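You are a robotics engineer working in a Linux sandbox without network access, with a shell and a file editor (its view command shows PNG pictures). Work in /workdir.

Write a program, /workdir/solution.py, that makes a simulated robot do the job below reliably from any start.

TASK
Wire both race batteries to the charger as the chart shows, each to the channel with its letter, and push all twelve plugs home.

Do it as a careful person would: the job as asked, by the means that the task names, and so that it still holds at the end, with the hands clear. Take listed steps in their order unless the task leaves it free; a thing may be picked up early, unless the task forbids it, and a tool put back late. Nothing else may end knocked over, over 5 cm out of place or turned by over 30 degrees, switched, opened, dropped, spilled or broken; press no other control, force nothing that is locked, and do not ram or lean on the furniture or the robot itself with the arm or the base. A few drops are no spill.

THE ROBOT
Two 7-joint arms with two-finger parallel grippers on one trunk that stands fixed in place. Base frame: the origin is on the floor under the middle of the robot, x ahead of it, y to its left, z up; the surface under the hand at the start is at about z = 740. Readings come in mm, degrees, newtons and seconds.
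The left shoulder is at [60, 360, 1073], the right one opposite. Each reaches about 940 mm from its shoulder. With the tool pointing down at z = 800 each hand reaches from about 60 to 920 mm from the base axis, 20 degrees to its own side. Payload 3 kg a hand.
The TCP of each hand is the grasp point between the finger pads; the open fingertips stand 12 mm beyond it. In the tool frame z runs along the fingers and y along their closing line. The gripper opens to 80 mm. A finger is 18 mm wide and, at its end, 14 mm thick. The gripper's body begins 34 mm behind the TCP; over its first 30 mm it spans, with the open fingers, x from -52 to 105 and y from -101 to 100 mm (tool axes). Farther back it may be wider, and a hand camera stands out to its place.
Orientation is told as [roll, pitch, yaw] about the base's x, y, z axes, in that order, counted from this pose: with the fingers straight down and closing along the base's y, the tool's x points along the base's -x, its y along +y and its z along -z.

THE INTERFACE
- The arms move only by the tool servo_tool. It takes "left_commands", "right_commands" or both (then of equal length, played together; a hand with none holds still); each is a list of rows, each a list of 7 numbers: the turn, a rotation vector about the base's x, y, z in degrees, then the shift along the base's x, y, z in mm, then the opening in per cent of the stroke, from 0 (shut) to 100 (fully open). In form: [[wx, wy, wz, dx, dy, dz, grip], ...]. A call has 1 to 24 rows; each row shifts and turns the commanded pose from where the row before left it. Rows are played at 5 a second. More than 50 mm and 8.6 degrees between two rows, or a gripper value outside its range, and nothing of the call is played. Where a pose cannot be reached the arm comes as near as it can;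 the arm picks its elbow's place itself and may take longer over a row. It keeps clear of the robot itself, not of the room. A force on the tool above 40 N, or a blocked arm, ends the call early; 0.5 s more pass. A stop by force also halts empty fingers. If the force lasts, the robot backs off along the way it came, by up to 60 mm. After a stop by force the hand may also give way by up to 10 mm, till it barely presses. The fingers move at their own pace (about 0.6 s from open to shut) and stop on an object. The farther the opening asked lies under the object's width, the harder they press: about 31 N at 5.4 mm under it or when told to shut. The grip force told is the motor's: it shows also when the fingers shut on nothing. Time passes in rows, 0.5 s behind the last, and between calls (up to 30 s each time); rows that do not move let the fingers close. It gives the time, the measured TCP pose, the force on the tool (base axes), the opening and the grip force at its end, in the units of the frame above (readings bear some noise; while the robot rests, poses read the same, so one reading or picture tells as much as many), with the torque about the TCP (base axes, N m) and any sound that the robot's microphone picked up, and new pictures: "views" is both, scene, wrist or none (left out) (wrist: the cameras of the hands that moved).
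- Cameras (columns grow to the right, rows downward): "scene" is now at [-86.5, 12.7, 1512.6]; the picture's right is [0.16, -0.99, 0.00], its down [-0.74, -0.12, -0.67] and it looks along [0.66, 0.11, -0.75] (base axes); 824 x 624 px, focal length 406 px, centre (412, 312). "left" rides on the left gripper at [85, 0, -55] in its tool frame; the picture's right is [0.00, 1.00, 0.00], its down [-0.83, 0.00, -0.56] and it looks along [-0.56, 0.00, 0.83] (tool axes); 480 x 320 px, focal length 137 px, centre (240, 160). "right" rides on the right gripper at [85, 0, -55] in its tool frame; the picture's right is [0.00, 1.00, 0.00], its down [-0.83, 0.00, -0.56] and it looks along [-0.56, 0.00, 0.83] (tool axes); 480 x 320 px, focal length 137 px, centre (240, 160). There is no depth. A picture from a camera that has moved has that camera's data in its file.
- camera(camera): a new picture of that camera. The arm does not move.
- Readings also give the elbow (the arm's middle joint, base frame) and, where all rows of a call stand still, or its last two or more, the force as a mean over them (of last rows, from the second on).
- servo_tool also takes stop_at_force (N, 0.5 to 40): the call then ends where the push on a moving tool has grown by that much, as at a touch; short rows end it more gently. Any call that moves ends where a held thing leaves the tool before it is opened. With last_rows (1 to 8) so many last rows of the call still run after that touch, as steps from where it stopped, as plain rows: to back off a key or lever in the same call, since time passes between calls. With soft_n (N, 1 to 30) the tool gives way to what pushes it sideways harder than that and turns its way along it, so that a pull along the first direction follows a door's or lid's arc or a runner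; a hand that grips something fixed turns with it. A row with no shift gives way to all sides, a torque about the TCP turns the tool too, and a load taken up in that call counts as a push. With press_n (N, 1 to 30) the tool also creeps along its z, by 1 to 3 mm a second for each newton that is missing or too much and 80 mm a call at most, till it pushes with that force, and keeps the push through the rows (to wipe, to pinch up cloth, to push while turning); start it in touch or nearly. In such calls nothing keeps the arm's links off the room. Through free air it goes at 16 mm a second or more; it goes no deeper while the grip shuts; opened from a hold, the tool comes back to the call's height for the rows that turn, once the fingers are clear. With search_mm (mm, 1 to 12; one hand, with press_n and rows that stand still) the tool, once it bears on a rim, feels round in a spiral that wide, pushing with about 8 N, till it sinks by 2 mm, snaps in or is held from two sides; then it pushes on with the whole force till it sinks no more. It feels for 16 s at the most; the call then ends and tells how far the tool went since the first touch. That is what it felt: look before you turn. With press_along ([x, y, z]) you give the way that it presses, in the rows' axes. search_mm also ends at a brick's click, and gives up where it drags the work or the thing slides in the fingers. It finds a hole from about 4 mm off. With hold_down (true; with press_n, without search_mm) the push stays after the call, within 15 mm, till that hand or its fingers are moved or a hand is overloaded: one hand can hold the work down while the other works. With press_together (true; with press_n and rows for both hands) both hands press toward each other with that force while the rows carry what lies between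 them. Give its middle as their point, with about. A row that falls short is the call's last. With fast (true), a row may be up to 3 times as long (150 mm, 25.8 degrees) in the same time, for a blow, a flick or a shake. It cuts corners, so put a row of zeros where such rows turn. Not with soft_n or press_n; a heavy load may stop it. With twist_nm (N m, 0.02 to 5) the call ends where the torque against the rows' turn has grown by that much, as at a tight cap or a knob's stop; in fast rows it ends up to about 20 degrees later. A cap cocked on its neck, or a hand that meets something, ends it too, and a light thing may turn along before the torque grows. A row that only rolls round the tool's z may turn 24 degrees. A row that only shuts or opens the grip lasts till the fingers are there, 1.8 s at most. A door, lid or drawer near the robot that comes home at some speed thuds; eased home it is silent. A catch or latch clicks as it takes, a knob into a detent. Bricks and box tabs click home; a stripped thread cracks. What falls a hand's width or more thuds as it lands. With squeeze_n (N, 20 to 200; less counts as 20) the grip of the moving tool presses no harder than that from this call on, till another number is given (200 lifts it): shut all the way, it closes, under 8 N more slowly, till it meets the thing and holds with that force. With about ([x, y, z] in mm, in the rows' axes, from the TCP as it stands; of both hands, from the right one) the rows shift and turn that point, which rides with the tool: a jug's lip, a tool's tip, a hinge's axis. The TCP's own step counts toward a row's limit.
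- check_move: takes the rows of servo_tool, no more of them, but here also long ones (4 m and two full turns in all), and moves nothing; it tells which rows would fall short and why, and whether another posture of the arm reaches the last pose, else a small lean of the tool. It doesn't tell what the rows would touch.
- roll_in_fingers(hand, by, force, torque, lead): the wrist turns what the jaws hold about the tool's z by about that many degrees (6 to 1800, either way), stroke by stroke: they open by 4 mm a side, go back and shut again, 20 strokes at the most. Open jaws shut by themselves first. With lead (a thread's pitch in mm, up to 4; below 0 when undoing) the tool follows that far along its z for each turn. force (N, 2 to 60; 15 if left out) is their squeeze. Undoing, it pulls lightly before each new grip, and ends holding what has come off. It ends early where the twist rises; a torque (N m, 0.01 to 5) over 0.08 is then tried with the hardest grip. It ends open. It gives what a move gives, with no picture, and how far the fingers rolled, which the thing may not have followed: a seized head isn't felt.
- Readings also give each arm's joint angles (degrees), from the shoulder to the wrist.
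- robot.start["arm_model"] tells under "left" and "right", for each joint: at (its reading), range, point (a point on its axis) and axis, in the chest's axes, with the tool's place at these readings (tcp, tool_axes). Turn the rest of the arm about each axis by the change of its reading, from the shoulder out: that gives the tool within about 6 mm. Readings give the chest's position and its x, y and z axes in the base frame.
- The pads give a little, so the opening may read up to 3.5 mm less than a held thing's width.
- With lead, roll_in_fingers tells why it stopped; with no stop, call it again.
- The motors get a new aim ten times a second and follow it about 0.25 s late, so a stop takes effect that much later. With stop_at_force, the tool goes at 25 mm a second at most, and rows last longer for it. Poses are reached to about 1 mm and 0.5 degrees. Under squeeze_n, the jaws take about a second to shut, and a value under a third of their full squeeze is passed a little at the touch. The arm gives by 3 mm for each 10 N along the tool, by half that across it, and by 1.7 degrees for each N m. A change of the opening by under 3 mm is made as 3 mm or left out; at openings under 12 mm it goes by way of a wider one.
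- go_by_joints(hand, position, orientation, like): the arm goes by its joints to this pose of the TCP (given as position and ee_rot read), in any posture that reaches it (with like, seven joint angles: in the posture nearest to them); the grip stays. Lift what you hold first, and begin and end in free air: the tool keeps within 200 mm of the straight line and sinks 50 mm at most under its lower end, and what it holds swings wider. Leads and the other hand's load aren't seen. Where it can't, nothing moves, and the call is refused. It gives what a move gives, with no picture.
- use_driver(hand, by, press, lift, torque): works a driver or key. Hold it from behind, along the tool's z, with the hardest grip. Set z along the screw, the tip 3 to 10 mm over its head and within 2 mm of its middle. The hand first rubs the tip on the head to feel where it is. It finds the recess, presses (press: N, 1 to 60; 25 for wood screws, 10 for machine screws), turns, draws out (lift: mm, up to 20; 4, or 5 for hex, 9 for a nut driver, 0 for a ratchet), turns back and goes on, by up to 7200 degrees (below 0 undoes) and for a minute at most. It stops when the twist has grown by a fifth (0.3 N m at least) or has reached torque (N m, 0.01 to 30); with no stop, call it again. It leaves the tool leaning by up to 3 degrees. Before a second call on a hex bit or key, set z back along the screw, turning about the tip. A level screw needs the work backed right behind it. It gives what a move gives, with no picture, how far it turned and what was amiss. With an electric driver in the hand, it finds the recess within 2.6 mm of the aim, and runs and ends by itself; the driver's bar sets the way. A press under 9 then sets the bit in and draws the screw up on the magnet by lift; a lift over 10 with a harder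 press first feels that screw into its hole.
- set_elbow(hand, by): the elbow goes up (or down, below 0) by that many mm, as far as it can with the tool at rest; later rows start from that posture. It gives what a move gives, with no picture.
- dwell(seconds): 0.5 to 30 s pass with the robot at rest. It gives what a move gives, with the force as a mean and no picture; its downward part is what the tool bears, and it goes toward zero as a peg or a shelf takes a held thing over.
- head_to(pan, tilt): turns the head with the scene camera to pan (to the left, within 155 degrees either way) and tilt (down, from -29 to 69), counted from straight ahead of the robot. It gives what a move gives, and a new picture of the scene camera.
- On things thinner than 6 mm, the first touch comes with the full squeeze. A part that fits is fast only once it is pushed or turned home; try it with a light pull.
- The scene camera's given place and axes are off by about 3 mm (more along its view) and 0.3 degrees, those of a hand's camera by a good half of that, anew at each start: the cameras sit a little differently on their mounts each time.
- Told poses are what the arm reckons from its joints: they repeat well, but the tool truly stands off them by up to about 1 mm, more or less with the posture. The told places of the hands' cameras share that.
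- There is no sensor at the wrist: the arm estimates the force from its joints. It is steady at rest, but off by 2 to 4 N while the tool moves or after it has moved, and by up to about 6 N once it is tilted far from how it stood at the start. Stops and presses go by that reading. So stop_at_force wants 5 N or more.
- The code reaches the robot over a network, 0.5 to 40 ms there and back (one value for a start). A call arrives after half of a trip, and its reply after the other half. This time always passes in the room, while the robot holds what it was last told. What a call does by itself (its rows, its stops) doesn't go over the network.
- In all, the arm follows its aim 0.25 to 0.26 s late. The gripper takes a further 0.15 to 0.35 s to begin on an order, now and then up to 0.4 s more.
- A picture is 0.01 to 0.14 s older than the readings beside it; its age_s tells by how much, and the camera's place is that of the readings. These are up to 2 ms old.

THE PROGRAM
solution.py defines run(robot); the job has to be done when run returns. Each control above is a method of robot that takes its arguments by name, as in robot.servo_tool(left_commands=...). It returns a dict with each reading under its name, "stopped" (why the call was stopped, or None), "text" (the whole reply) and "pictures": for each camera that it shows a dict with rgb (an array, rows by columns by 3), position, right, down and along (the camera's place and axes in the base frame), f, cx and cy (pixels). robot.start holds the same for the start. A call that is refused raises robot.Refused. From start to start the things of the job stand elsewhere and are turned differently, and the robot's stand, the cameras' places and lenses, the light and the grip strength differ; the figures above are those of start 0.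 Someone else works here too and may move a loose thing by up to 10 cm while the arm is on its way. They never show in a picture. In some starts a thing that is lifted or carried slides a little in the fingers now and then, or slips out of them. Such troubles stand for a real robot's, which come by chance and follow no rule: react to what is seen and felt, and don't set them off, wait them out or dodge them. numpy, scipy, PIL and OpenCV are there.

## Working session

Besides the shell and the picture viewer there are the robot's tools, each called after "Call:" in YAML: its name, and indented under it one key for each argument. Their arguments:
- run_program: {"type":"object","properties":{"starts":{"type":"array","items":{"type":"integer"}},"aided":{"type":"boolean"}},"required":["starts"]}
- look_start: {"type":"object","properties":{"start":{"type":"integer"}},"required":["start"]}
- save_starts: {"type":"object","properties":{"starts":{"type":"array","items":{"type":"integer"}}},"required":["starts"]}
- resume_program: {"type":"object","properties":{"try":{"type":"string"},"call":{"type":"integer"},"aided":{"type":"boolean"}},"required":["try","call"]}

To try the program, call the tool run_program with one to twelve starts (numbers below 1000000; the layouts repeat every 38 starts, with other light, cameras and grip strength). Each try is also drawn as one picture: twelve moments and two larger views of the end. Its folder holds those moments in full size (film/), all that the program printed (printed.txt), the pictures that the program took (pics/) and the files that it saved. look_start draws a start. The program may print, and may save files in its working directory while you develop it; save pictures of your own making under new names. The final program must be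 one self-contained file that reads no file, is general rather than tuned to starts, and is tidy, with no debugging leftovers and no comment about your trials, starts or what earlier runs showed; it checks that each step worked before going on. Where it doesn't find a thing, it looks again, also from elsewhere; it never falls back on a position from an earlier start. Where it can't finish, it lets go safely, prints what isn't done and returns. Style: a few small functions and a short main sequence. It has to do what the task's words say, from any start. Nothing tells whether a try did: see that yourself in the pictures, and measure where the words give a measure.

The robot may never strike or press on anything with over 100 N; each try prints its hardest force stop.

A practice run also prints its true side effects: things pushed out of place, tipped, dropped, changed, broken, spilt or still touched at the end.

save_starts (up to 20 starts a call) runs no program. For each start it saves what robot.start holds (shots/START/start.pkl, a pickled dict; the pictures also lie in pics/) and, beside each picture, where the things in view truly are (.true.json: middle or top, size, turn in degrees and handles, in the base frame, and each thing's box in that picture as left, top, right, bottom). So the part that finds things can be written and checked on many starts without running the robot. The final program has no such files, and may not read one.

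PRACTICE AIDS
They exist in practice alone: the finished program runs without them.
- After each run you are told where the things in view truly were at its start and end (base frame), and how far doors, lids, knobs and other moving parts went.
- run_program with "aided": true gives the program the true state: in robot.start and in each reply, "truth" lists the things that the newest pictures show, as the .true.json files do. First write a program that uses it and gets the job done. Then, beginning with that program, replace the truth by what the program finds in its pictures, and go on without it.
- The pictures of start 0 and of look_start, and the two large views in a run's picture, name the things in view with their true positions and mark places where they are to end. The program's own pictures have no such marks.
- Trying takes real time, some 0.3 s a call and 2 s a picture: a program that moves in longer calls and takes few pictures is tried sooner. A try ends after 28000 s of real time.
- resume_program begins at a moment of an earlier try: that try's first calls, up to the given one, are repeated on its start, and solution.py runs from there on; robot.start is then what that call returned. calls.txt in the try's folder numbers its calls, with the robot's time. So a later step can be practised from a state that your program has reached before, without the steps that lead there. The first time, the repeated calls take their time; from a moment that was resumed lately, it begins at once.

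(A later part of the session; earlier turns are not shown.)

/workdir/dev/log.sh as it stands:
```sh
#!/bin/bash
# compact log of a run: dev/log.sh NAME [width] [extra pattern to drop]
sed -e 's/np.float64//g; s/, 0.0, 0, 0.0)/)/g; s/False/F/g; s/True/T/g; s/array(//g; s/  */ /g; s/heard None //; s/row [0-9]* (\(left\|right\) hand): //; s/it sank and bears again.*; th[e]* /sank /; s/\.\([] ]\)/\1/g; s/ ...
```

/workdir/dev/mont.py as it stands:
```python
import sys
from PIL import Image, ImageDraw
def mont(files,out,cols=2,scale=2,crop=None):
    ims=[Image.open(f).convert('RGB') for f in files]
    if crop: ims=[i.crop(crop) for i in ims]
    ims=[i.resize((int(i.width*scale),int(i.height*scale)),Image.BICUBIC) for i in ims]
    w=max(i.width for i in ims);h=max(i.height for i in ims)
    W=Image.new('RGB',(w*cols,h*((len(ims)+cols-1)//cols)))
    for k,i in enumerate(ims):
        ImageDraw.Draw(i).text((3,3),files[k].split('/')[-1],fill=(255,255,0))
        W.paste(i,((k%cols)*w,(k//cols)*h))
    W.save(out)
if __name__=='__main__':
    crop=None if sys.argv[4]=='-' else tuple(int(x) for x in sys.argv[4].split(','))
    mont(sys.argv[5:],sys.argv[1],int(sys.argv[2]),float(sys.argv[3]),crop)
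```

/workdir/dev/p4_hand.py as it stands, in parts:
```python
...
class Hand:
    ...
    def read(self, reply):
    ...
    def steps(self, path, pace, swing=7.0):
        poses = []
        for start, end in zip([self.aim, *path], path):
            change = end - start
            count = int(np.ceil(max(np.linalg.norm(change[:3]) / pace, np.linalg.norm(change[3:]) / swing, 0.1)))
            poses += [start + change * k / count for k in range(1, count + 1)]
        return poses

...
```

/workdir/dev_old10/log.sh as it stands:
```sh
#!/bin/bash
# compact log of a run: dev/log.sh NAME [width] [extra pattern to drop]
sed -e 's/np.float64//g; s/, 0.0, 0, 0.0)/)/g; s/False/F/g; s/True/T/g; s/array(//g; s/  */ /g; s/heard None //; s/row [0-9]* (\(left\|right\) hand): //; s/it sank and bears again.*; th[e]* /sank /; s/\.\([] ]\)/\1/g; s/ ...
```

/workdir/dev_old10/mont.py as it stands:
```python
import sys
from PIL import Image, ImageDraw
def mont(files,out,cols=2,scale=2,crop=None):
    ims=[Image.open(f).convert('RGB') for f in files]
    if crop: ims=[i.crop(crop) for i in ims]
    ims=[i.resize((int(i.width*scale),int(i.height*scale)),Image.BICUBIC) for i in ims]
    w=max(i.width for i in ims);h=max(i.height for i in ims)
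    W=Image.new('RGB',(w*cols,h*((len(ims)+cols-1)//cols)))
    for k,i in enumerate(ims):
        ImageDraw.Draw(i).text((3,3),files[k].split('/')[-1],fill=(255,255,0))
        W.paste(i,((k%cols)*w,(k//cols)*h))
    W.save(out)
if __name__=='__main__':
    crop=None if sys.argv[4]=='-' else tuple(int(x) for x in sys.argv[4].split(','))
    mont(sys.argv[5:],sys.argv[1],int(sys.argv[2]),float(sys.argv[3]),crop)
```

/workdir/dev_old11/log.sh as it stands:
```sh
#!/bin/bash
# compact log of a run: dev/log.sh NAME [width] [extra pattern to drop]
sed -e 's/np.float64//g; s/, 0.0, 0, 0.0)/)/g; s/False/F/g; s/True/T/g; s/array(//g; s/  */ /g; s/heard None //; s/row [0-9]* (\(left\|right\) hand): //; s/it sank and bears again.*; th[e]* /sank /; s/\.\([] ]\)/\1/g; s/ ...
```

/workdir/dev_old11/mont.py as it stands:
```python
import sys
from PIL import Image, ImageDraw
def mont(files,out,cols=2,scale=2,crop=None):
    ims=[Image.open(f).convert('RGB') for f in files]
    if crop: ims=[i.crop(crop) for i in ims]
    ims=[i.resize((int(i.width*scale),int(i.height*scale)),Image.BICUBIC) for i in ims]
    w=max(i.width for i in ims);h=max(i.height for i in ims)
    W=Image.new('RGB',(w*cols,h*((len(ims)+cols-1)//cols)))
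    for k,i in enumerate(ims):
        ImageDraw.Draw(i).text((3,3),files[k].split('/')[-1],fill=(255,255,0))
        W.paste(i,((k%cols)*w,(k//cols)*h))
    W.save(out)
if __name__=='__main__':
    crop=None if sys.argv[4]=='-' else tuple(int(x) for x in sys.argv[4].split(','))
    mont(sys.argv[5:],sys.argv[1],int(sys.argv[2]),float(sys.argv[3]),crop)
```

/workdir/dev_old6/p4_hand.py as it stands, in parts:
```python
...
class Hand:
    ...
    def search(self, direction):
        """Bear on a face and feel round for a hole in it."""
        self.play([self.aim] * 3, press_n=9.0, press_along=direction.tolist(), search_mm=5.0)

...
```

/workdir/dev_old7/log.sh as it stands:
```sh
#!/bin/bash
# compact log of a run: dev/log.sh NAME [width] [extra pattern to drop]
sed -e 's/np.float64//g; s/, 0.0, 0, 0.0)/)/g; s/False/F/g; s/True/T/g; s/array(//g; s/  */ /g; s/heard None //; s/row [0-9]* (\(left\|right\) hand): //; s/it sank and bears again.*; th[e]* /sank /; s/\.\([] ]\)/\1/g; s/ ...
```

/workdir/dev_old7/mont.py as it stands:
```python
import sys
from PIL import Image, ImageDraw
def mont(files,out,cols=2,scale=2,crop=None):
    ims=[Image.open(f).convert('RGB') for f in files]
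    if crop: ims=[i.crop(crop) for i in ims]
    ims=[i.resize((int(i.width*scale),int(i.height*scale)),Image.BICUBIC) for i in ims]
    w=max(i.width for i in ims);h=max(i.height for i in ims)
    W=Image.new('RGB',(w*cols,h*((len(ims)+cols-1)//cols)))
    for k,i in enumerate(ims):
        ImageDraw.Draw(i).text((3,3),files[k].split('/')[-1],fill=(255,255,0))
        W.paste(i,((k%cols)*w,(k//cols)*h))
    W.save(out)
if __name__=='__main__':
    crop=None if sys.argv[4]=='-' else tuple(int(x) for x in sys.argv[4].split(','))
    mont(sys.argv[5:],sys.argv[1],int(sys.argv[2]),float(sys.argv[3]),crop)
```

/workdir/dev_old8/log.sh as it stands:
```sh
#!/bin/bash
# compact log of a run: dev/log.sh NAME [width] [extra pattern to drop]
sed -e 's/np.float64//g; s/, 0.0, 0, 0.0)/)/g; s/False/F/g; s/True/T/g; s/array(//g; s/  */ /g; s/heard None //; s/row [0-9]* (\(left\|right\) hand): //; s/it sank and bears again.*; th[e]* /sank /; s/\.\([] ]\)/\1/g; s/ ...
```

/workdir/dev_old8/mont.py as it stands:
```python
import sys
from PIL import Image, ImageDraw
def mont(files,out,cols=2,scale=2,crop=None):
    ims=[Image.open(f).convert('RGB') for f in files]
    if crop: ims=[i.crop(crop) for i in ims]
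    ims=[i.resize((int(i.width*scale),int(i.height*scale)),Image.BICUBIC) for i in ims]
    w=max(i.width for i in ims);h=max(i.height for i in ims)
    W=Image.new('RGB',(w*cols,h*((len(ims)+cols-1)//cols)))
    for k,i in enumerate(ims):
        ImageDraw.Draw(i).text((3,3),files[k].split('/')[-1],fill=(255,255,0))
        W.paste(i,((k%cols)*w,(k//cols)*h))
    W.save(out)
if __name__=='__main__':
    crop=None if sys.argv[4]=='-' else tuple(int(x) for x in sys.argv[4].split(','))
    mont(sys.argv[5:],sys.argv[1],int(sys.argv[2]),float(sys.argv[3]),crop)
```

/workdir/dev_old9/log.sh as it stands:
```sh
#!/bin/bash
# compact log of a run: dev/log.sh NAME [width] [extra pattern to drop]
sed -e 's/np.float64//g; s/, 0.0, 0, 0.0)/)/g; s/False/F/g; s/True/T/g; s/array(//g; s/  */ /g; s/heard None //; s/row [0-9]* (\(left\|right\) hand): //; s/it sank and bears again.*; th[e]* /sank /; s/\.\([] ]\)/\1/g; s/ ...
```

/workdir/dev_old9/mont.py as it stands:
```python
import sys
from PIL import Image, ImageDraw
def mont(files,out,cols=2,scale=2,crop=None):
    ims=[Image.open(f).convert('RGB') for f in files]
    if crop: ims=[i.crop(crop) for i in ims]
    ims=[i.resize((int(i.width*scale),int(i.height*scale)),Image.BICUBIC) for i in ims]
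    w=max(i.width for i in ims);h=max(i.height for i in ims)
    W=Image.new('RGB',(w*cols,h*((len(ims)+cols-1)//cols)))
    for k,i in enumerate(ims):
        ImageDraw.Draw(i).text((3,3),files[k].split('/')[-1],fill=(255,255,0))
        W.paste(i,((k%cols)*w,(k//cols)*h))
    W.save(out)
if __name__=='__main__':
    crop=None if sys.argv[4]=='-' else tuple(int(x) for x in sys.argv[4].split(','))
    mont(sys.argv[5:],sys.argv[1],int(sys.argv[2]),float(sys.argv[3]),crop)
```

```bash
cd /workdir; dev/log.sh 047_start205 170 'lettering\|unreachable' | sed -n 1,75p
```

```text
follow 68.9 10 [-0 0.2 0 ] 0.0
 see#2 77.2 r 0.91 (-71 216 5) h-89 | r 0.76 (-113 216 5) h-89 | b 0.75 (125 215 5) h-88 | b 0.74 (83 215 5) h-88 | w 1.06 (27 218 6) h-88 | w 1.06 (-15 218 6) h-88 p0
plan ('charger', 'A', 'black') (0, F) [31 60 32] 1 F
 see#3 82.1 b 0.82 (84 215 4) h-89 p0
 gripped 88.1 11.2 [0.7 0 0.6] 0
 droop 0.96
 peck 117.4 (0, 0) touch 0.0 easy 7.7 depth 11.3 force 24
 regrip 117.4 11.3 24
 pushed 123.2 T [-7.9 -0.5 0.5] 11.2
follow 139.3 10 [0.5 -0 0 ] -0.0
 see#6 143.9 r 0.89 (-70 216 5) h-89 | r 0.74 (-112 216 6) h-88 | b 0.52 (37 168 5) h7 | w 1.06 (27 218 6) h-88 | w 1.06 (-15 218 6) h-88 p-0
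plan ('A', 'A', 'black') (15, F, -8, 0, 0) [90 250 6] 32 T
 see#7 151.5 b 0.77 (36 168 4) h7 p2
 lay down at 45
follow 172.8 10 [1.1 -0.2 0 ] -0.1
 see#9 177.4 r 0.78 (-114 216 6) h-89 | r 0.86 (-71 216 5) h-88 | b 0.66 (78 242 5) h35 | w 1.10 (-16 218 6) h-88 | w 0.88 (26 219 5) h-88 p0
plan ('A', 'A', 'black') (30, F, 0.0, 0, 3) [-86 32 25] 91 F
 see#10 185.1 b 0.71 (79 243 5) h33 p14
 gripped 190.8 11.2 [4 -0 2.9] 14
 droop 0.91
 peck 211.7 (0, 0) touch 0.0 easy 2.4 depth 2.4 force 13
 peck 224.0 (2.2, 0) touch 0.0 easy 5.5 depth 6.9 force 27
 regrip 224.0 6.9 27
 pushed 229.1 F [0.2 -2.7 10.2] 0.0
black plug of battery A: the plug sticks before it is home
follow 244.3 10 [-0.7 0.6 0 ] -0.2
 see#13 248.8 r 0.90 (-71 215 5) h-89 | r 0.77 (-113 216 6) h-89 | w 1.07 (-16 218 6) h-88 | w 1.06 (26 218 6) h-88 p0
 see#14 254.8 r 0.81 (-72 216 5) h-88 | r 0.91 (-114 216 6) h-88 | b 0.79 (-145 2 6) h104 | w 0.71 (-15 220 6) h-87 | w 0.44 (27 219 5) h-88 p-0
plan ('A', 'A', 'black') (30, F, 0.0, -20, 3) [-86 32 25] 91 F
 see#15 261.6 b 0.14 (-144 7 10) h104 p1
black plug of battery A: the plug is not where it was seen
follow 271.4 10 [0.2 0.1 0 ] -0.0
 see#17 276.0 r 0.90 (-72 215 6) h-89 | r 0.75 (-114 215 5) h-88 | w 1.06 (-16 218 6) h-88 | w 1.05 (26 218 6) h-87 p0
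 see#18 281.9 r 0.93 (-114 216 6) h-88 | r 0.77 (-72 216 5) h-89 | w 0.71 (-15 219 5) h-87 | w 0.49 (27 220 6) h-88 p-0
 see#19 287.7 w 0.89 (26 218 6) h-88 | w 0.86 (-16 217 6) h-88 p-0
 see#20 293.3 r 1.01 (-113 215 5) h-88 | r 1.05 (-71 215 6) h-88 | w 1.03 (-16 218 6) h-87 | w 0.86 (26 218 6) h-88 p0
 see#21 297.4 r 0.71 (-72 217 6) h-88 | r 0.79 (-114 218 5) h-88 | w 0.61 (-15 221 5) h-87 | w 0.52 (27 221 5) h-85 p-0
 see#22 303.3 r 0.81 (-72 215 5) h-88 | r 0.89 (-114 215 5) h-88 | w 0.80 (-15 218 6) h-86 | w 0.72 (27 218 6) h-87 p-0
 see#23 307.7 r 0.90 (-72 215 5) h-89 | r 0.79 (-114 215 6) h-89 | w 1.06 (26 219 6) h-88 | w 1.08 (-16 218 6) h-88 p0
 see#24 313.7 r 0.80 (-72 217 5) h-89 | r 0.95 (-114 216 6) h-88 | b 0.81 (-145 2 6) h105 | w 0.69 (-15 220 6) h-86 | w 0.42 (27 220 5) h-89 p0
plan ('A', 'A', 'black') (30, F, 0.0, -15, 3) [-86 32 25] 91 F
 see#25 320.6 b 0.16 (-144 7 11) h102 p-6
black plug of battery A: the plug is not where it was seen
follow 330.7 10 [0 0.1 0 ] 0.1
 see#27 335.4 r 0.77 (-114 215 5) h-89 | r 0.88 (-71 215 5) h-88 | w 1.06 (-16 218 6) h-88 | w 1.02 (26 218 6) h-88 p-0
 see#28 341.6 r 0.97 (-114 216 5) h-88 | r 0.81 (-72 216 5) h-88 | w 0.76 (-15 220 5) h-87 | w 0.46 (27 219 5) h-87 p0
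 see#29 347.6 w 0.93 (26 218 5) h-89 | w 0.88 (-16 217 5) h-88 p-0
 see#30 353.1 r 1.02 (-113 215 6) h-88 | r 1.08 (-72 215 6) h-89 | w 1.03 (-16 218 6) h-87 | w 0.86 (26 218 5) h-88 p-0
 see#31 357.1 r 0.72 (-72 217 5) h-88 | r 0.78 (-114 217 5) h-88 | w 0.58 (-15 220 5) h-87 | w 0.55 (27 221 5) h-86 p-0
 see#32 363.0 r 0.81 (-71 216 5) h-88 | r 0.89 (-113 216 5) h-88 | w 0.76 (-15 219 5) h-87 | w 0.68 (27 219 5) h-87 p-0
 see#33 367.3 r 0.77 (-113 215 5) h-89 | r 0.86 (-71 215 5) h-89 | w 1.07 (-16 218 6) h-88 | w 1.03 (26 218 6) h-87 p0
 see#34 373.2 r 0.92 (-114 216 6) h-88 | r 0.78 (-72 217 5) h-89 | b 0.79 (-145 3 5) h104 | w 0.69 (-15 219 6) h-87 | w 0.46 (27 220 5) h-88 p0
plan ('A', 'A', 'black') (30, F, 0.0, -20, 3) [-86 32 25] 91 F
 see#35 380.0 b 0.06 (-144 7 10) h104 p-1
black plug of battery A: the plug is not where it was seen
follow 390.0 10 [0 0.1 0 ] 0.0
 see#37 394.6 r 0.87 (-71 215 5) h-89 | r 0.74 (-113 215 6) h-89 | w 1.07 (-16 217 6) h-88 | w 1.06 (26 217 6) h-88 p0
 see#38 400.9 r 0.97 (-113 217 6) h-88 | r 0.82 (-71 217 5) h-88 | w 0.70 (-15 220 5) h-86 | w 0.48 (27 219 5) h-89 p-0
 see#39 406.7 w 0.87 (26 218 6) h-88 | w 0.84 (-16 217 5) h-88 p-0
 see#40 412.0 r 1.04 (-113 215 5) h-89 | r 1.05 (-72 215 6) h-89 | w 0.86 (26 218 5) h-88 | w 1.03 (-16 218 6) h-88 p-0
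 see#41 416.1 r 0.69 (-72 218 5) h-88 | r 0.84 (-114 217 5) h-88 p1 | w 0.63 (-15 221 5) h-87 | w 0.56 (27 221 5) h-87 p-0
 see#42 421.9 r 0.81 (-72 216 5) h-88 | r 0.87 (-113 215 5) h-88 | w 0.76 (-15 218 6) h-87 | w 0.69 (27 219 6) h-86 p-0
 see#43 426.2 r 0.88 (-71 215 5) h-88 | r 0.77 (-113 215 5) h-89 | w 1.04 (26 218 5) h-88 | w 1.08 (-16 218 5) h-87 p0
 see#44 432.0 r 0.95 (-113 216 5) h-88 | r 0.79 (-72 216 5) h-88 | b 0.76 (-145 3 5) h104 | w 0.75 (-15 220 6) h-87 | w 0.50 (27 219 6) h-89 p0
plan ('A', 'A', 'black') (30, F, 0.0, -20, 3) [-86 32 25] 91 F
 see#45 438.9 b 0.37 (-144 10 10) h121 p51
black plug of battery A: the fingers do not hold the plug squarely (gap 1.8 mm)
follow 460.2 10 [-0 0.3 0 ] -0.0
 see#47 464.8 r 0.80 (-114 215 6) h-88 | r 0.87 (-72 216 6) h-89 | w 1.07 (-16 218 6) h-88 | w 1.07 (26 218 6) h-88 p0
 see#48 470.8 r 0.85 (-71 216 6) h-88 | r 0.96 (-113 216 5) h-88 | b 0.85 (-152 29 5) h97 | w 0.80 (-15 219 6) h-87 | w 0.49 (28 219 5) h-90 p-0
plan ('A', 'A', 'black') (30, F, 0.0, -5, 3) [-86 32 25] 91 F
 see#49 478.0 b 0.36 (-150 28 2) h96 p29
 gripped 487.6 10.1 [5.9 0 3.2] 15
 droop 1.03
 peck 503.9 (0, 0) touch -2.3 easy -2.2 depth -2.2 force 10
```

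```bash
cd /workdir; grep -n "plan\|peck\|regrip\|pushed" runs/047_start205/printed.txt | sed -n 1,16p | cut -c1-140
```

```text
8:plan ('charger', 'A', 'black') (0, False, 0.0, 0, 0.0) [31. 60. 32.] 1 False
29:   peck 117.4 (0, 0) touch 0.0 easy 7.7 depth 11.3 force 24
30:   regrip 117.4 11.3 24
31:   pushed 123.2 True [-7.9 -0.5  0.5] 11.2
36:plan ('A', 'A', 'black') (15, False, -8, 0, 0) [ 90. 250.   6.] 32 True
43:plan ('A', 'A', 'black') (30, False, 0.0, 0, 3) [-86.  32.  25.] 91 False
55:   peck 211.7 (0, 0) touch 0.0 easy 2.4 depth 2.4 force 13
71:   peck 224.0 (2.2, 0) touch 0.0 easy 5.5 depth 6.9 force 27
72:   regrip 224.0 6.9 27
73:   pushed 229.1 False [ 0.2 -2.7 10.2] 0.0
80:plan ('A', 'A', 'black') (30, False, 0.0, -20, 3) [-86.  32.  25.] 91 False
94:plan ('A', 'A', 'black') (30, False, 0.0, -15, 3) [-86.  32.  25.] 91 False
108:plan ('A', 'A', 'black') (30, False, 0.0, -20, 3) [-86.  32.  25.] 91 False
122:plan ('A', 'A', 'black') (30, False, 0.0, -20, 3) [-86.  32.  25.] 91 False
130:plan ('A', 'A', 'black') (30, False, 0.0, -5, 3) [-86.  32.  25.] 91 False
139:   peck 503.9 (0, 0) touch -2.3 easy -2.2 depth -2.2 force 10
```

```bash
cd /workdir; sed -n '43,74p' runs/047_start205/printed.txt | sed -e 's/np.float64//g; s/  */ /g' | cut -c1-120; echo ....; dev/log.sh 047_start205 130 'lettering\|unreachable\|see#\|follow' | sed -n '32,70p'
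```

```text
plan ('A', 'A', 'black') (30, False, 0.0, 0, 3) [-86. 32. 25.] 91 False
 see#10 185.1 b 0.71 (79 243 5) h33 p14
 gripped 190.8 11.2 [ 4. -0. 2.9] 14
 see#11 201.9 
 droop 0.91
 step [-0.6 0.2 17.7] [-0.5 0.5 0.7] 
 step [-0.4 0.3 15.8] [0.8 0.3 2. ] 
 step [-0.3 0.3 13. ] [ 0.1 -0.6 0.8] 
 step [-0.5 0.4 11.9] [-0.4 1.8 0.5] 
 step [-0.4 0.4 11.9] [-0.9 1.8 4.1] 
 step [-0.3 0.3 11.8] [-2. 2.2 8.6] 
 step [-0. 0. 11.7] [-3.2 2.3 12.4] 
 peck 211.7 (0, 0) touch 0.0 easy 2.4 depth 2.4 force 13
 step [-0.4 -1.8 15.2] [0. 2. 0.4] 
 step [-0. -1.9 13.4] [-1.6 1.6 1.3] 
 step [-0.2 -2. 11.5] [-1.2 0.2 2.4] 
 step [ 0.2 -2.3 11.1] [-0.8 -0.8 4.4] 
 step [ 0.3 -2.5 10.9] [-0.2 -2.5 5.8] 
 step [ 0.5 -2.8 10.5] [-1. -2.6 9. ] 
 step [ 0.5 -3.1 8.8] [ 0.2 -3.3 5.5] 
 step [ 0.5 -3.1 8.5] [-1.6 -1.5 9.6] 
 step [ 0.6 -3. 8.3] [-2.5 -1.1 11.8] 
 step [ 0.7 -3.2 7.8] [-3.5 -0.7 14.3] 
 step [ 0.7 -3.2 7.5] [-3.7 -1. 16.6] 
 step [ 0.7 -3.1 7.3] [-4.9 -0.8 21. ] 
 step [ 0.7 -3.1 7.2] [-4.9 -0.7 20.9] 
 step [ 0.6 -3.2 7.2] [-3.1 -0.9 22.9] 
 step [ 0.6 -3.2 7.1] [-3.7 -1.9 27.3] 
 peck 224.0 (2.2, 0) touch 0.0 easy 5.5 depth 6.9 force 27
 regrip 224.0 6.9 27
 pushed 229.1 False [ 0.2 -2.7 10.2] 0.0
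black plug of battery A: the plug sticks before it is home
....
 peck 535.3 (-1.1, -1.9) touch -2.3 easy -2.2 depth -2.2 force 11
 peck 542.8 (-1.1, 1.9) touch -2.3 easy -2.0 depth -2.0 force 10
 peck 550.3 (1.1, -1.9) touch -2.3 easy -1.9 depth -1.9 force 11
 peck 558.5 (4.4, 0) touch -2.3 easy -2.1 depth -2.1 force 13
 peck 566.0 (-4.4, 0) touch -2.3 easy -2.1 depth -2.1 force 10
 pushed 566.7 F [-0.2 4.1 19.3] 10.1
 lay down at 125
black plug of battery A: the plug did not click home
plan ('A', 'A', 'black') (30, F, 0.0, 0, 3) [-86 32 25] 92 F
 gripped 615.4 12.3 [0.2 0 -0.4] 0
 droop 0.94
 peck 640.9 (0, 0) touch 0.0 easy 6.0 depth 18.3 force 24
 regrip 640.9 18.3 24
 pushed 646.8 F [-0.6 -1.5 9.8] 5.5
black plug of battery A: the plug sticks before it is home
plan ('A', 'A', 'black') (-15, F, 0, 15, 24) [-20 300 6] 65 T
black plug of battery A: the plug is not where it was seen
plan ('A', 'A', 'black') (0, T, 0, 0, 24) [-20 300 6] 65 T
black plug of battery A: the plug is not where it was seen
plan ('A', 'A', 'black') (0, F, 0, 0, 0) [40 280 6] 47 T
black plug of battery A: the plug is not where it was seen
plan ('A', 'A', 'black') (-15, T, 8, 0, 24) [-20 300 6] 65 T
black plug of battery A: the plug is not where it was seen
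plan ('charger', 'A', 'white') (0, F) [31 28 32] 1 F
 gripped 879.9 11.2 [0.4 -0 -0.3] 0
 droop 0.98
 peck 910.8 (0, 0) touch 0.0 easy 7.0 depth 7.0 force 6
 pushed 910.8 T [-1 -0.8 0.1] 11.0
plan ('A', 'A', 'white') (15, F, -8, -15, 0) [60 250 6] 41 T
 lay down at 45
plan ('A', 'A', 'white') (30, F, 0.0, 0, 3) [-86 64 25] 92 F
 gripped 980.5 11.0 [-0.5 0 0.8] 0
 droop 1.07
 peck 1002.2 (0, 0) touch -0.0 easy 0.1 depth 0.2 force 27
 peck 1014.0 (2.2, 0) touch -0.0 easy 3.0 depth 6.7 force 18
 pushed 1014.0 T [1 -2.1 1.3] 11.0
 bottom 6.7 7.5 24
 regrip 1016.2 7.5 24
 bottom 5.6 5.9 25 F
```

```bash
cd /workdir; python3 dev/mont.py v/a.png 3 0.55 - runs/047_start205/see0{09,10,11,12,14,15}.jpg
```

```text
(no output)
```

View /workdir/v/a.png

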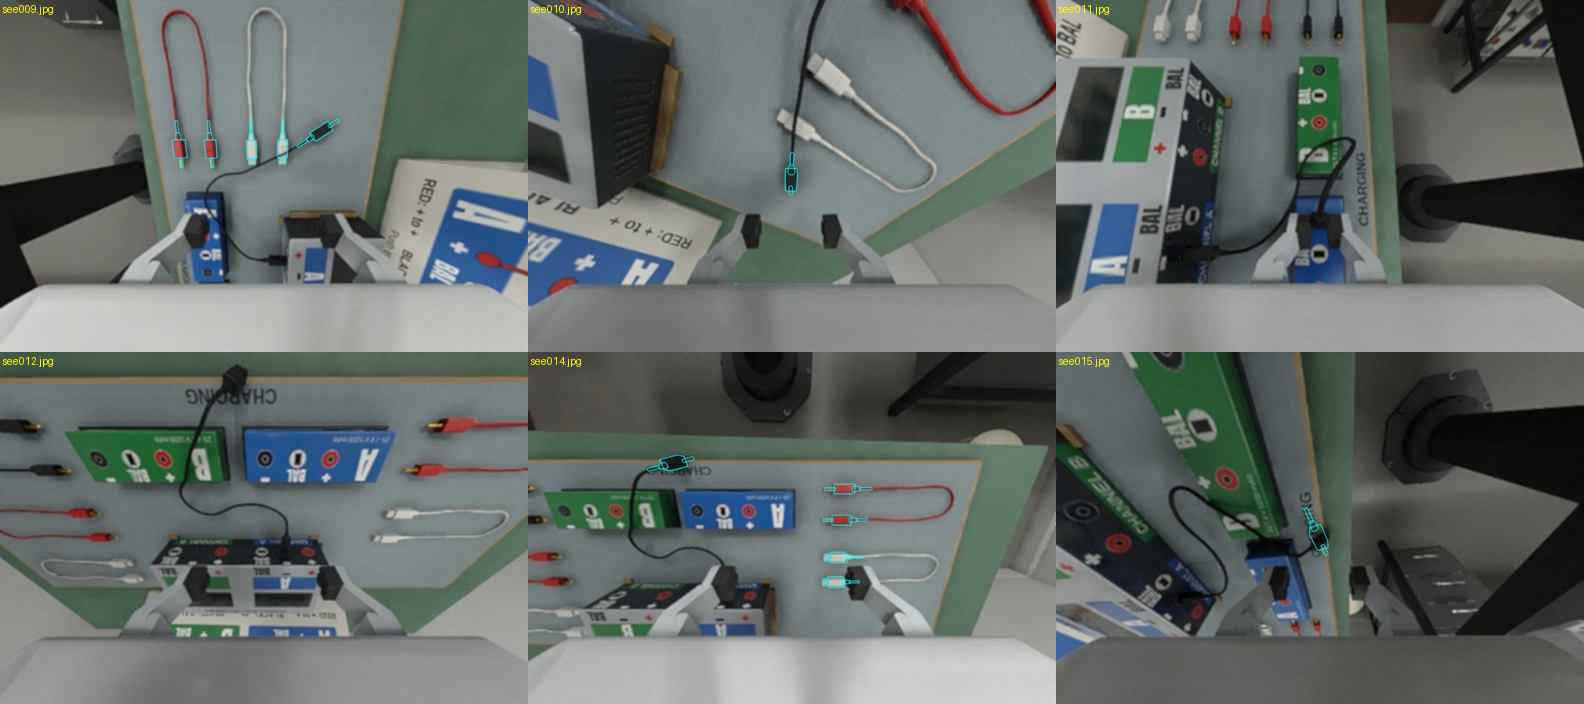

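```bash
cd /workdir; cat > dev/t21.py <<'E'
import glob,re,numpy as np
R=[]
for run in sorted(glob.glob('runs/03[6-9]_*')+glob.glob('runs/04[0-3]_*')+glob.glob('runs/04[7-9]_*')+glob.glob('runs/05*_*')):
    L=open(run+'/printed.txt').read().splitlines(); key=None; steps=[]; pecks=[]; reg=0
    for i,l in enumerate(L):
        m=re.search(r"plan \('(\w+)', '(.)', '(\w+)'\) \(([^,]*),",l)
        if m: key=m.groups(); pecks=[]; steps=[]; reg=0; g=None; dr=None; at=None
        if l.startswith('   gripped'): g=l.split(None,2)[2]
        if l.startswith('   droop'): dr=l.split()[1]
        if l.startswith('     step'): steps.append([np.array(x.split(),float) for x in re.findall(r'\[([^\]]*)\]',l)[:2]])
        if l.startswith('   peck') and key:
            m=re.search(r'touch (\S+) easy (\S+) depth (\S+) force (\S+)',l)
            if m: pecks.append(tuple(map(float,m.groups()))); at=steps[-1][0] if steps else None; steps=[]
        if l.startswith('   regrip'): reg+=1
        if l.startswith('   pushed') and key and key[0]!='charger' and pecks and reg:
            R.append((key[2]=='white',pecks[-1][2],run[5:],key[1]+key[2][0],'n%d'%len(pecks),'first easy',pecks[0][1],'easy',pecks[-1][1],'off',at[:2].tolist(),'R%d'%reg,l.split()[2],l.split()[-1],'|',re.sub(r'\s+',' ',g or ''),dr))
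for r in sorted(R): print(*r)
E
python3 dev/t21.py | cut -c1-150
```

```text
False 0.1 037_start28 Ar n1 first easy -0.2 easy -0.2 off [2.1, 0.0] R1 False 0.0 | 11.4 [-0.1 -0. -0.2] None
False 2.6 043_start111 Bb n1 first easy 0.8 easy 0.8 off [0.9, 1.8] R3 False 12.7 | 11.5 [2.6 0. 4.8] 15 1.61
False 5.4 041_start95 Ab n1 first easy 3.3 easy 3.3 off [0.5, -0.2] R1 True 11.0 | 11.0 [ 1.7 -0. 0.9] 5 None
False 5.8 047_start209 Ar n2 first easy -1.8 easy 5.2 off [0.3, -2.5] R1 True 11.4 | 11.2 [-0.4 -0. 0.8] 0 1.60
False 5.9 047_start202 Ar n1 first easy 4.8 easy 4.8 off [0.8, -1.9] R1 True 11.1 | 11.5 [-0.6 0. 0.3] 0 1.24
False 6.0 041_start111 Ar n1 first easy 5.3 easy 5.3 off [0.4, -1.0] R1 True 11.3 | 11.3 [ 0.2 -0. 0.1] 0 None
False 6.1 039_start18 Ab n2 first easy -1.7 easy 5.5 off [0.1, -1.9] R1 True 10.9 | 11.1 [1.3 0. 0.7] 4 None
False 6.1 039_start24 Br n2 first easy -1.9 easy 5.7 off [0.7, 1.8] R1 True 11.6 | 11.9 [ 3.4 -0. 3.1] 11 None
False 6.1 041_start100 Bb n1 first easy 3.6 easy 3.6 off [0.5, 1.5] R1 True 11.2 | 11.0 [1. 0. 1.5] 4 None
False 6.5 041_start105 Bb n1 first easy 4.2 easy 4.2 off [0.6, 1.4] R1 True 11.2 | 11.3 [-0.1 -0. -0. ] 0 None
False 6.6 041_start109 Ar n1 first easy 5.1 easy 5.1 off [0.8, -1.5] R1 True 11.2 | 11.2 [ 0.1 -0. -0.7] 0 None
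False 6.6 047_start208 Bb n1 first easy 4.2 easy 4.2 off [1.0, 0.8] R1 True 11.2 | 11.2 [ 0.5 -0. 2.2] 5 1.32
False 6.8 037_start26 Bb n3 first easy 1.3 easy 4.9 off [-2.4, 0.5] R1 True 10.8 | 11.3 [0.4 0. 0.5] None
False 6.9 047_start205 Ab n2 first easy 2.4 easy 5.5 off [0.6, -3.2] R1 False 0.0 | 11.2 [ 4. -0. 2.9] 14 0.91
False 7.4 047_start210 Ab n2 first easy -0.2 easy 4.5 off [0.8, -2.1] R1 True 11.1 | 11.2 [1.8 0. 1.3] 6 0.91
False 7.4 047_start211 Ab n1 first easy 5.8 easy 5.8 off [0.8, -0.6] R1 True 11.1 | 11.1 [0.5 0. 0.2] 0 0.97
False 7.6 039_start24 Ab n1 first easy 5.5 easy 5.5 off [0.7, 0.4] R1 True 11.2 | 11.2 [1.7 0. 1.3] 4 None
False 7.8 037_start32 Ar n1 first easy 6.3 easy 6.3 off [-0.2, -1.5] R1 True 11.1 | 11.2 [-0.1 0. 0.1] None
False 7.8 039_start22 Br n2 first easy 0.6 easy 5.0 off [-0.3, 2.1] R1 True 11.2 | 11.2 [-0.3 -0. 0.6] 0 None
False 7.8 039_start23 Bb n1 first easy 5.0 easy 5.0 off [0.4, -0.2] R1 True 11.1 | 11.1 [ 0.6 -0. 1.7] 4 None
False 8.0 041_start95 Ar n1 first easy 5.5 easy 5.5 off [0.3, 0.5] R1 True 11.0 | 11.0 [-0.2 -0. -0.4] 0 None
False 8.1 041_start109 Bb n2 first easy -0.6 easy 6.4 off [0.7, 2.0] R1 True 11.1 | 11.1 [ 0.2 -0. 0. ] 0 None
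False 8.1 047_start204 Bb n1 first easy 7.0 easy 7.0 off [0.2, 1.6] R1 True 11.2 | 11.2 [0.3 0. 1. ] 4 1.25
False 8.4 039_start37 Ab n1 first easy 7.1 easy 7.1 off [0.0, -0.4] R1 True 11.0 | 11.0 [ 0.3 0. -0.6] 0 None
False 8.5 037_start25 Br n1 first easy 6.6 easy 6.6 off [1.6, -0.7] R1 True 10.9 | 10.9 [ 0.3 -0. 0. ] None
False 8.5 039_start29 Ab n1 first easy 6.8 easy 6.8 off [0.5, -0.0] R1 True 11.2 | 11.2 [0.1 0. 0.1] 0 None
False 8.5 039_start35 Bb n1 first easy 7.2 easy 7.2 off [0.3, 0.8] R1 True 10.9 | 10.9 [ 0.7 -0. 0.7] 4 None
False 8.5 047_start204 Ar n1 first easy 6.5 easy 6.5 off [0.0, -1.1] R1 True 10.9 | 11.2 [ 0.2 -0. -0.4] 0 1.40
False 8.6 039_start19 Br n1 first easy 6.5 easy 6.5 off [1.0, -0.9] R1 True 11.1 | 10.9 [0.3 0. 0.5] 0 None
False 8.7 041_start108 Ar n2 first easy -0.9 easy 6.3 off [0.2, -2.0] R1 True 11.3 | 11.0 [-0.3 0. -0.2] 0 None
False 8.7 041_start113 Bb n1 first easy 7.2 easy 7.2 off [0.2, 0.3] R1 True 11.2 | 11.0 [ 0.1 -0. 1.7] 4 None
False 8.9 037_start22 Ab n1 first easy 5.9 easy 5.9 off [0.5, -0.6] R1 True 10.8 | 11.2 [-0.3 -0. -0.2] None
False 9.0 039_start33 Ab n1 first easy 6.5 easy 6.5 off [0.9, 0.5] R1 True 11.2 | 11.2 [0.1 0. 0.5] 0 None
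False 9.2 047_start205 Bb n1 first easy 8.6 easy 8.6 off [0.6, -0.1] R1 True 11.2 | 11.0 [ 1.1 -0. 2. ] 5 1.72
False 9.3 037_start33 Ar n1 first easy 3.9 easy 3.9 off [1.3, -0.4] R1 True 10.8 | 10.8 [-0.3 0. -1.1] None
False 9.5 037_start28 Bb n1 first easy 7.2 easy 7.2 off [-0.2, -1.2] R1 True 11.3 | 11.4 [-0.4 0. -1.5] None
False 9.5 041_start100 Ab n1 first easy 7.4 easy 7.4 off [-0.1, -0.7] R1 True 11.0 | 11.0 [ 0.4 0. -1. ] 0 None
False 9.5 041_start93 Ab n1 first easy 7.3 easy 7.3 off [0.6, 0.3] R1 True 11.2 | 11.2 [ 3.1 -0. 1.5] 8 None
False 9.9 037_start32 Ab n1 first easy 8.5 easy 8.5 off [-0.2, 0.6] R1 True 11.1 | 11.2 [ 0.3 -0. -0. ] None
False 9.9 041_start100 Ar n2 first easy -0.4 easy 6.7 off [-0.3, -2.1] R1 True 11.0 | 11.0 [ 0.2 0. -0.6] 0 None
False 10.1 047_start202 Ab n1 first easy 7.6 easy 7.6 off [1.1, -0.9] R1 True 11.5 | 11.5 [4.6 0. 3.2] 14 0.80
False 10.3 037_start28 Ab n1 first easy 9.5 easy 9.5 off [-0.4, 0.7] R1 True 11.3 | 11.3 [ 0.3 -0. -0.5] None
False 10.5 037_start27 Ab n1 first easy 8.3 easy 8.3 off [0.1, -0.2] R1 True 11.0 | 11.4 [0.4 0. 0.2] None
False 10.5 039_start28 Ab n1 first easy 7.7 easy 7.7 off [0.3, -0.4] R1 True 11.3 | 11.3 [0.4 0. 0.3] 0 None
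False 10.9 041_start110 Ab n1 first easy 9.0 easy 9.0 off [1.4, 0.2] R1 True 11.0 | 11.3 [3.6 0. 2. ] 10 None
False 11.0 047_start210 Bb n1 first easy 9.0 easy 9.0 off [-0.0, -0.5] R1 True 11.1 | 11.1 [0.9 0. 1.5] 4 1.49
False 11.2 041_start111 Ab n1 first easy 9.9 easy 9.9 off [-0.1, 0.9] R1 True 11.3 | 11.3 [ 3.3 -0. 2.3] 11 None
False 11.8 039_start23 Ab n1 first easy 9.4 easy 9.4 off [-0.1, 0.1] R1 True 11.4 | 11.1 [ 3.2 -0. 2. ] 11 None
False 18.3 047_start205 Ab n1 first easy 6.0 easy 6.0 off [-0.1, -1.0] R1 False 5.5 | 12.3 [ 0.2 0. -0.4] 0 0.94
True 2.5 041_start100 Bw n1 first easy -0.0 easy -0.0 off [0.4, 0.7] R1 True 11.0 | 11.2 [-0.1 0. -0.2] 0 None
True 4.1 047_start201 Aw n4 first easy 0.2 easy 2.1 off [-1.2, -3.6] R3 False 0.0 | 11.1 [0.2 0. 0.5] 0 1.05
True 4.2 039_start35 Bw n1 first easy 1.9 easy 1.9 off [0.1, 0.5] R1 True 11.2 | 11.2 [-1. -0. 0.5] 0 None
True 5.4 039_start18 Bw n1 first easy 4.5 easy 4.5 off [0.5, 1.6] R3 False 11.3 | 10.9 [0.3 0. 0.4] 0 None
True 6.7 037_start28 Aw n1 first easy 6.6 easy 6.6 off [0.2, 0.1] R3 False 13.0 | 11.5 [ 1.2 -0. 0.3] None
True 12.4 047_start201 Bw n1 first easy 9.0 easy 9.0 off [-0.3, -0.5] R1 True 11.1 | 11.1 [-0. -0. -0.4] 0 0.73
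```

```bash
cd /workdir; dev/log.sh 047_start201 150 'lettering\|unreachable\|follow' | sed -e 's/r [01]\.[0-9]* ([^)]*) h-\?[0-9]*\( p-\?[0-9]*\)\? *|\? *//g' | sed -n '18,105p'
```

```text
 see#10 205.8 w 1.02 (27 219 6) h-89 | w 1.02 (-16 219 6) h-88 p0
plan ('charger', 'A', 'white') (0, F) [31 28 32] 1 F
 see#11 210.4 w 0.90 (-16 219 6) h-88 p2
 gripped 216.2 11.1 [0.2 0 -0.2] 0
 droop 1.40
 peck 246.0 (0, 0) touch 0.0 easy 3.4 depth 6.6 force 6
 pushed 246.0 T [-1.4 0.1 0.2] 11.1
 see#14 266.1 w 0.92 (6 152 5) h39 p0
plan ('A', 'A', 'white') (15, F, -8, -15, 0) [60 250 6] 40 T
 see#15 274.8 w 0.70 (6 153 8) h35 p13
 lay down at 45
 see#17 301.0 w 1.00 (49 230 6) h47 p0
plan ('A', 'A', 'white') (30, F, 0.0, 15, 3) [-86 64 25] 91 F
 see#18 310.1 w 0.72 (48 230 6) h47 p-0
 gripped 318.7 11.1 [0.2 0 0.5] 0
 droop 1.05
 peck 341.4 (0, 0) touch 0.0 easy 0.2 depth 1.0 force 25
 peck 353.2 (2.2, 0) touch 0.0 easy 1.6 depth 2.1 force 23
 peck 366.4 (-2.2, 0) touch 0.0 easy 1.3 depth 1.9 force 26
 peck 378.8 (1.1, 1.9) touch 0.0 easy 2.1 depth 4.1 force 23
 regrip 378.8 4.1 23
 regrip 390.9 0.2 32
 regrip 403.9 1.1 32
 pushed 409.1 F [1.9 -3.3 8.2] 0.0
white plug of battery A: the plug sticks before it is home
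 see#21 428.1 
 see#22 434.5 
 see#23 440.4 w 0.73 (40 173 5) h133 p-0
plan ('A', 'A', 'white') (-15, T, 0, 0, 0) [60 250 6] 40 T
 see#24 446.6 w 1.00 (39 174 7) h134 p2
 lay down at 45
 see#26 483.0 w 0.86 (48 237 6) h95 p-0
plan ('A', 'A', 'white') (0, F, 0, 0, 0) [50 270 6] 46 T
 see#27 493.2 w 0.77 (48 237 6) h95 p-0
 lay down at 45
 see#29 520.0 w 0.80 (38 254 5) h90 p0
plan ('A', 'A', 'white') (30, F, 0.0, 0, 3) [-86 64 25] 91 F
 see#30 530.3 w 0.69 (38 254 6) h90 p-0
 short [724.8 194.4 779 89.8 -30 0 ] [728.6 192.1 790.8] 5.2
white plug of battery A: the left hand was stopped on its way
 short [728.6 192.1 874.1 88.7 -25.1 -1.1] [725.2 192.8 861.7] 5.3
 caught 538.3 [725.2 192.8 861.7] [-1 1.7 1.4]
 see#32 554.1 w 0.80 (38 253 5) h89 p-0
plan ('A', 'A', 'white') (30, F, 0.0, 0, 3) [-86 64 25] 91 F
 see#33 564.4 w 0.69 (38 253 6) h90 p0
 gripped 570.6 10.1 [-0 0 -0.3] 0
 droop 0.17
 lay down at 90
 short [724.9 193.8 775.4 89.5 -30 0 ] [726.4 191.3 788.4] 6.2
white plug of battery A: the left hand was stopped on its way
 short [726.4 191.3 874.1 88.3 -24.1 -1.3] [723.1 193 861.8] 6.3
 caught 596.4 [723.1 193 861.8] [-0.7 3 0.9]
 see#36 612.2 w 0.89 (32 201 5) h107 p0
plan ('A', 'A', 'white') (0, T, 0, 0, 0) [60 250 6] 40 T
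 see#37 617.8 w 0.81 (32 200 7) h107 p-0
 lay down at 45
 see#39 648.2 w 0.76 (45 229 5) h89 p-0
plan ('A', 'A', 'white') (0, F, 0, 0, 0) [60 260 6] 42 T
 see#40 658.3 w 0.71 (45 229 6) h89 p-1
 lay down at 45
 see#42 685.5 w 0.75 (44 236 5) h89 p0
plan ('A', 'A', 'white') (0, F, 0, 0, 0) [50 270 6] 46 T
 see#43 695.5 w 0.71 (44 237 5) h88 p2
 lay down at 45
 see#45 722.3 w 0.78 (36 242 5) h91 p0
plan ('A', 'A', 'white') (30, F, 0.0, -20, 3) [-86 64 25] 91 F
 see#46 731.3 w 0.68 (37 243 4) h89 p1
 gripped 740.3 10.3 [0.2 -0 0.2] 0
 droop 0.30
 lay down at 90
white plug of battery A: the plug has slid in the fingers
 see#49 779.5 w 0.78 (36 232 5) h94 p0
plan ('A', 'A', 'white') (0, F, 0, 0, 0) [50 260 6] 44 T
 see#50 789.8 w 0.69 (35 233 6) h94 p-0
 lay down at 45
 see#52 817.1 w 0.78 (37 236 5) h89 p0
plan ('A', 'A', 'white') (30, F, 0.0, -20, 3) [-86 64 25] 91 F
 see#53 826.3 w 0.68 (38 237 5) h89 p2
 gripped 836.4 10.2 [-0.2 0 -0.1] 0
 droop 0.59
 lay down at 90
white plug of battery A: the plug has slid in the fingers
 see#56 875.9 w 0.79 (38 227 6) h93 p0
plan ('A', 'A', 'white') (0, F, 0, 0, 0) [50 260 6] 44 T
 see#57 886.6 w 0.70 (38 227 5) h93 p1
 lay down at 45
 see#59 913.8 w 0.77 (37 235 5) h89 p-0
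plan ('A', 'A', 'white') (30, F, 0.0, -20, 3) [-86 64 25] 91 F
```

```bash
cd /workdir; cat > dev/t22.py <<'E'
import glob,re,numpy as np,collections
R=collections.defaultdict(list)
for run in sorted(glob.glob('runs/039_*')+glob.glob('runs/041_*')+glob.glob('runs/04[7-9]_*')+glob.glob('runs/05*_*')):
    L=open(run+'/printed.txt').read().splitlines(); key=None; steps=[]; pecks=[]; reg=0
    for i,l in enumerate(L):
        m=re.search(r"plan \('(\w+)', '(.)', '(\w+)'\) \(([^,]*), \w+, [^,]*, ([^,]*),",l)
        if m: key=m.groups(); pecks=[]; steps=[]; reg=0; g=None; dr=None; at=None
        if l.startswith('   gripped'): g=l.split(None,2)[2]
        if l.startswith('     step'): steps.append([np.array(x.split(),float) for x in re.findall(r'\[([^\]]*)\]',l)[:2]])
        if l.startswith('   peck') and key:
            m=re.search(r'touch (\S+) easy (\S+) depth (\S+) force (\S+)',l)
            if m: pecks.append(tuple(map(float,m.groups()))); at=steps[-1][0] if steps else None; steps=[]
        if l.startswith('   regrip'): reg+=1
        if l.startswith('   pushed') and key and key[0]!='charger' and pecks and 'True' in l:
            R[key[1]+key[2][0]].append((len(pecks),reg,*at[:2],float(g.split()[-1]),pecks[0][1],float(key[3]),float(key[4]),run[5:]))
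for k,v in sorted(R.items()):
    a=np.array([x[:-1] for x in v]); print(k,len(v),'multi-peck',(a[:,0]>1).sum(),'regrip',(a[:,1]>0).sum(),'off mean',a[:,2:4].mean(0).round(2),'sd',a[:,2:4].std(0).round(2))
    print('    y:',' '.join('%.1f%s%s'%(x[3],'*'*(x[0]>1),'R'*x[1]) for x in sorted(v,key=lambda x:x[3])))
E
python3 dev/t22.py
```

```text
Ab 35 multi-peck 3 regrip 15 off mean [ 0.36 -0.09] sd [0.44 0.82]
    y: -2.1*R -1.9*R -1.2 -0.9 -0.9R -0.7R -0.7 -0.6 -0.6R -0.5 -0.5 -0.4 -0.4R -0.4R -0.3 -0.3 -0.2 -0.2 -0.2R -0.0R 0.0 0.1R 0.2R 0.3R 0.4R 0.5R 0.5 0.6 0.7 0.9 0.9R 0.9 1.0 1.4 1.6*
Ar 33 multi-peck 3 regrip 8 off mean [ 0.29 -0.28] sd [0.36 0.99]
    y: -2.5*R -2.1*R -2.0*R -1.9R -1.9 -1.5R -1.1R -1.0 -1.0R -0.9 -0.5 -0.5 -0.4 -0.1 -0.1 -0.1 0.1 0.1 0.1 0.2 0.2 0.2 0.3 0.3 0.4 0.5R 0.6 0.7 0.7 0.8 1.0 1.1 1.1
Aw 34 multi-peck 6 regrip 0 off mean [ 0.29 -0.2 ] sd [0.9  0.76]
    y: -2.1* -1.9* -1.6* -1.2* -1.0 -0.8 -0.7* -0.7 -0.7 -0.6 -0.6 -0.6 -0.6 -0.4 -0.2 -0.1 0.0 -0.0 -0.0 0.1 0.1 0.2 0.4 0.4 0.4 0.4 0.5 0.5 0.5 0.6 0.6 0.7* 0.8 0.9
Bb 33 multi-peck 2 regrip 10 off mean [0.2  0.44] sd [0.36 0.82]
    y: -1.4 -0.9 -0.7 -0.5 -0.5 -0.5R -0.2R -0.1 -0.1R 0.1 0.1 0.2 0.2 0.3R 0.3 0.3 0.3 0.4 0.5 0.5 0.6 0.6 0.8R 0.8 0.8R 1.1 1.2 1.4R 1.5R 1.6 1.6R 2.0*R 2.1*
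Br 35 multi-peck 3 regrip 3 off mean [0.29 0.18] sd [0.37 0.76]
    y: -1.3 -1.0 -0.9R -0.7 -0.6 -0.4 -0.4 -0.4 -0.3 -0.2 -0.2 -0.2 -0.1 -0.1 -0.1 0.1 0.1 0.2 0.2 0.2 0.2 0.3 0.3 0.3 0.4 0.5 0.5 0.5 0.6 0.7 1.1 1.2 1.8*R 1.9* 2.1*R
Bw 34 multi-peck 5 regrip 3 off mean [0.33 0.23] sd [0.4  0.74]
    y: -2.2* -0.6 -0.6 -0.5 -0.5R -0.3 -0.3 -0.2 -0.2 -0.1 0.0 0.0 -0.0 -0.0 -0.0 -0.0 -0.0 0.1 0.2 0.3 0.3 0.4 0.5R 0.5 0.5 0.7 0.7R 0.9 1.1 1.1 1.2* 1.4* 1.5* 1.8*
```

```bash
cd /workdir; python3 dev/mont.py v/a.png 3 0.55 - runs/047_start201/see0{18,19,20,33,34,47}.jpg
```

```text
(no output)
```

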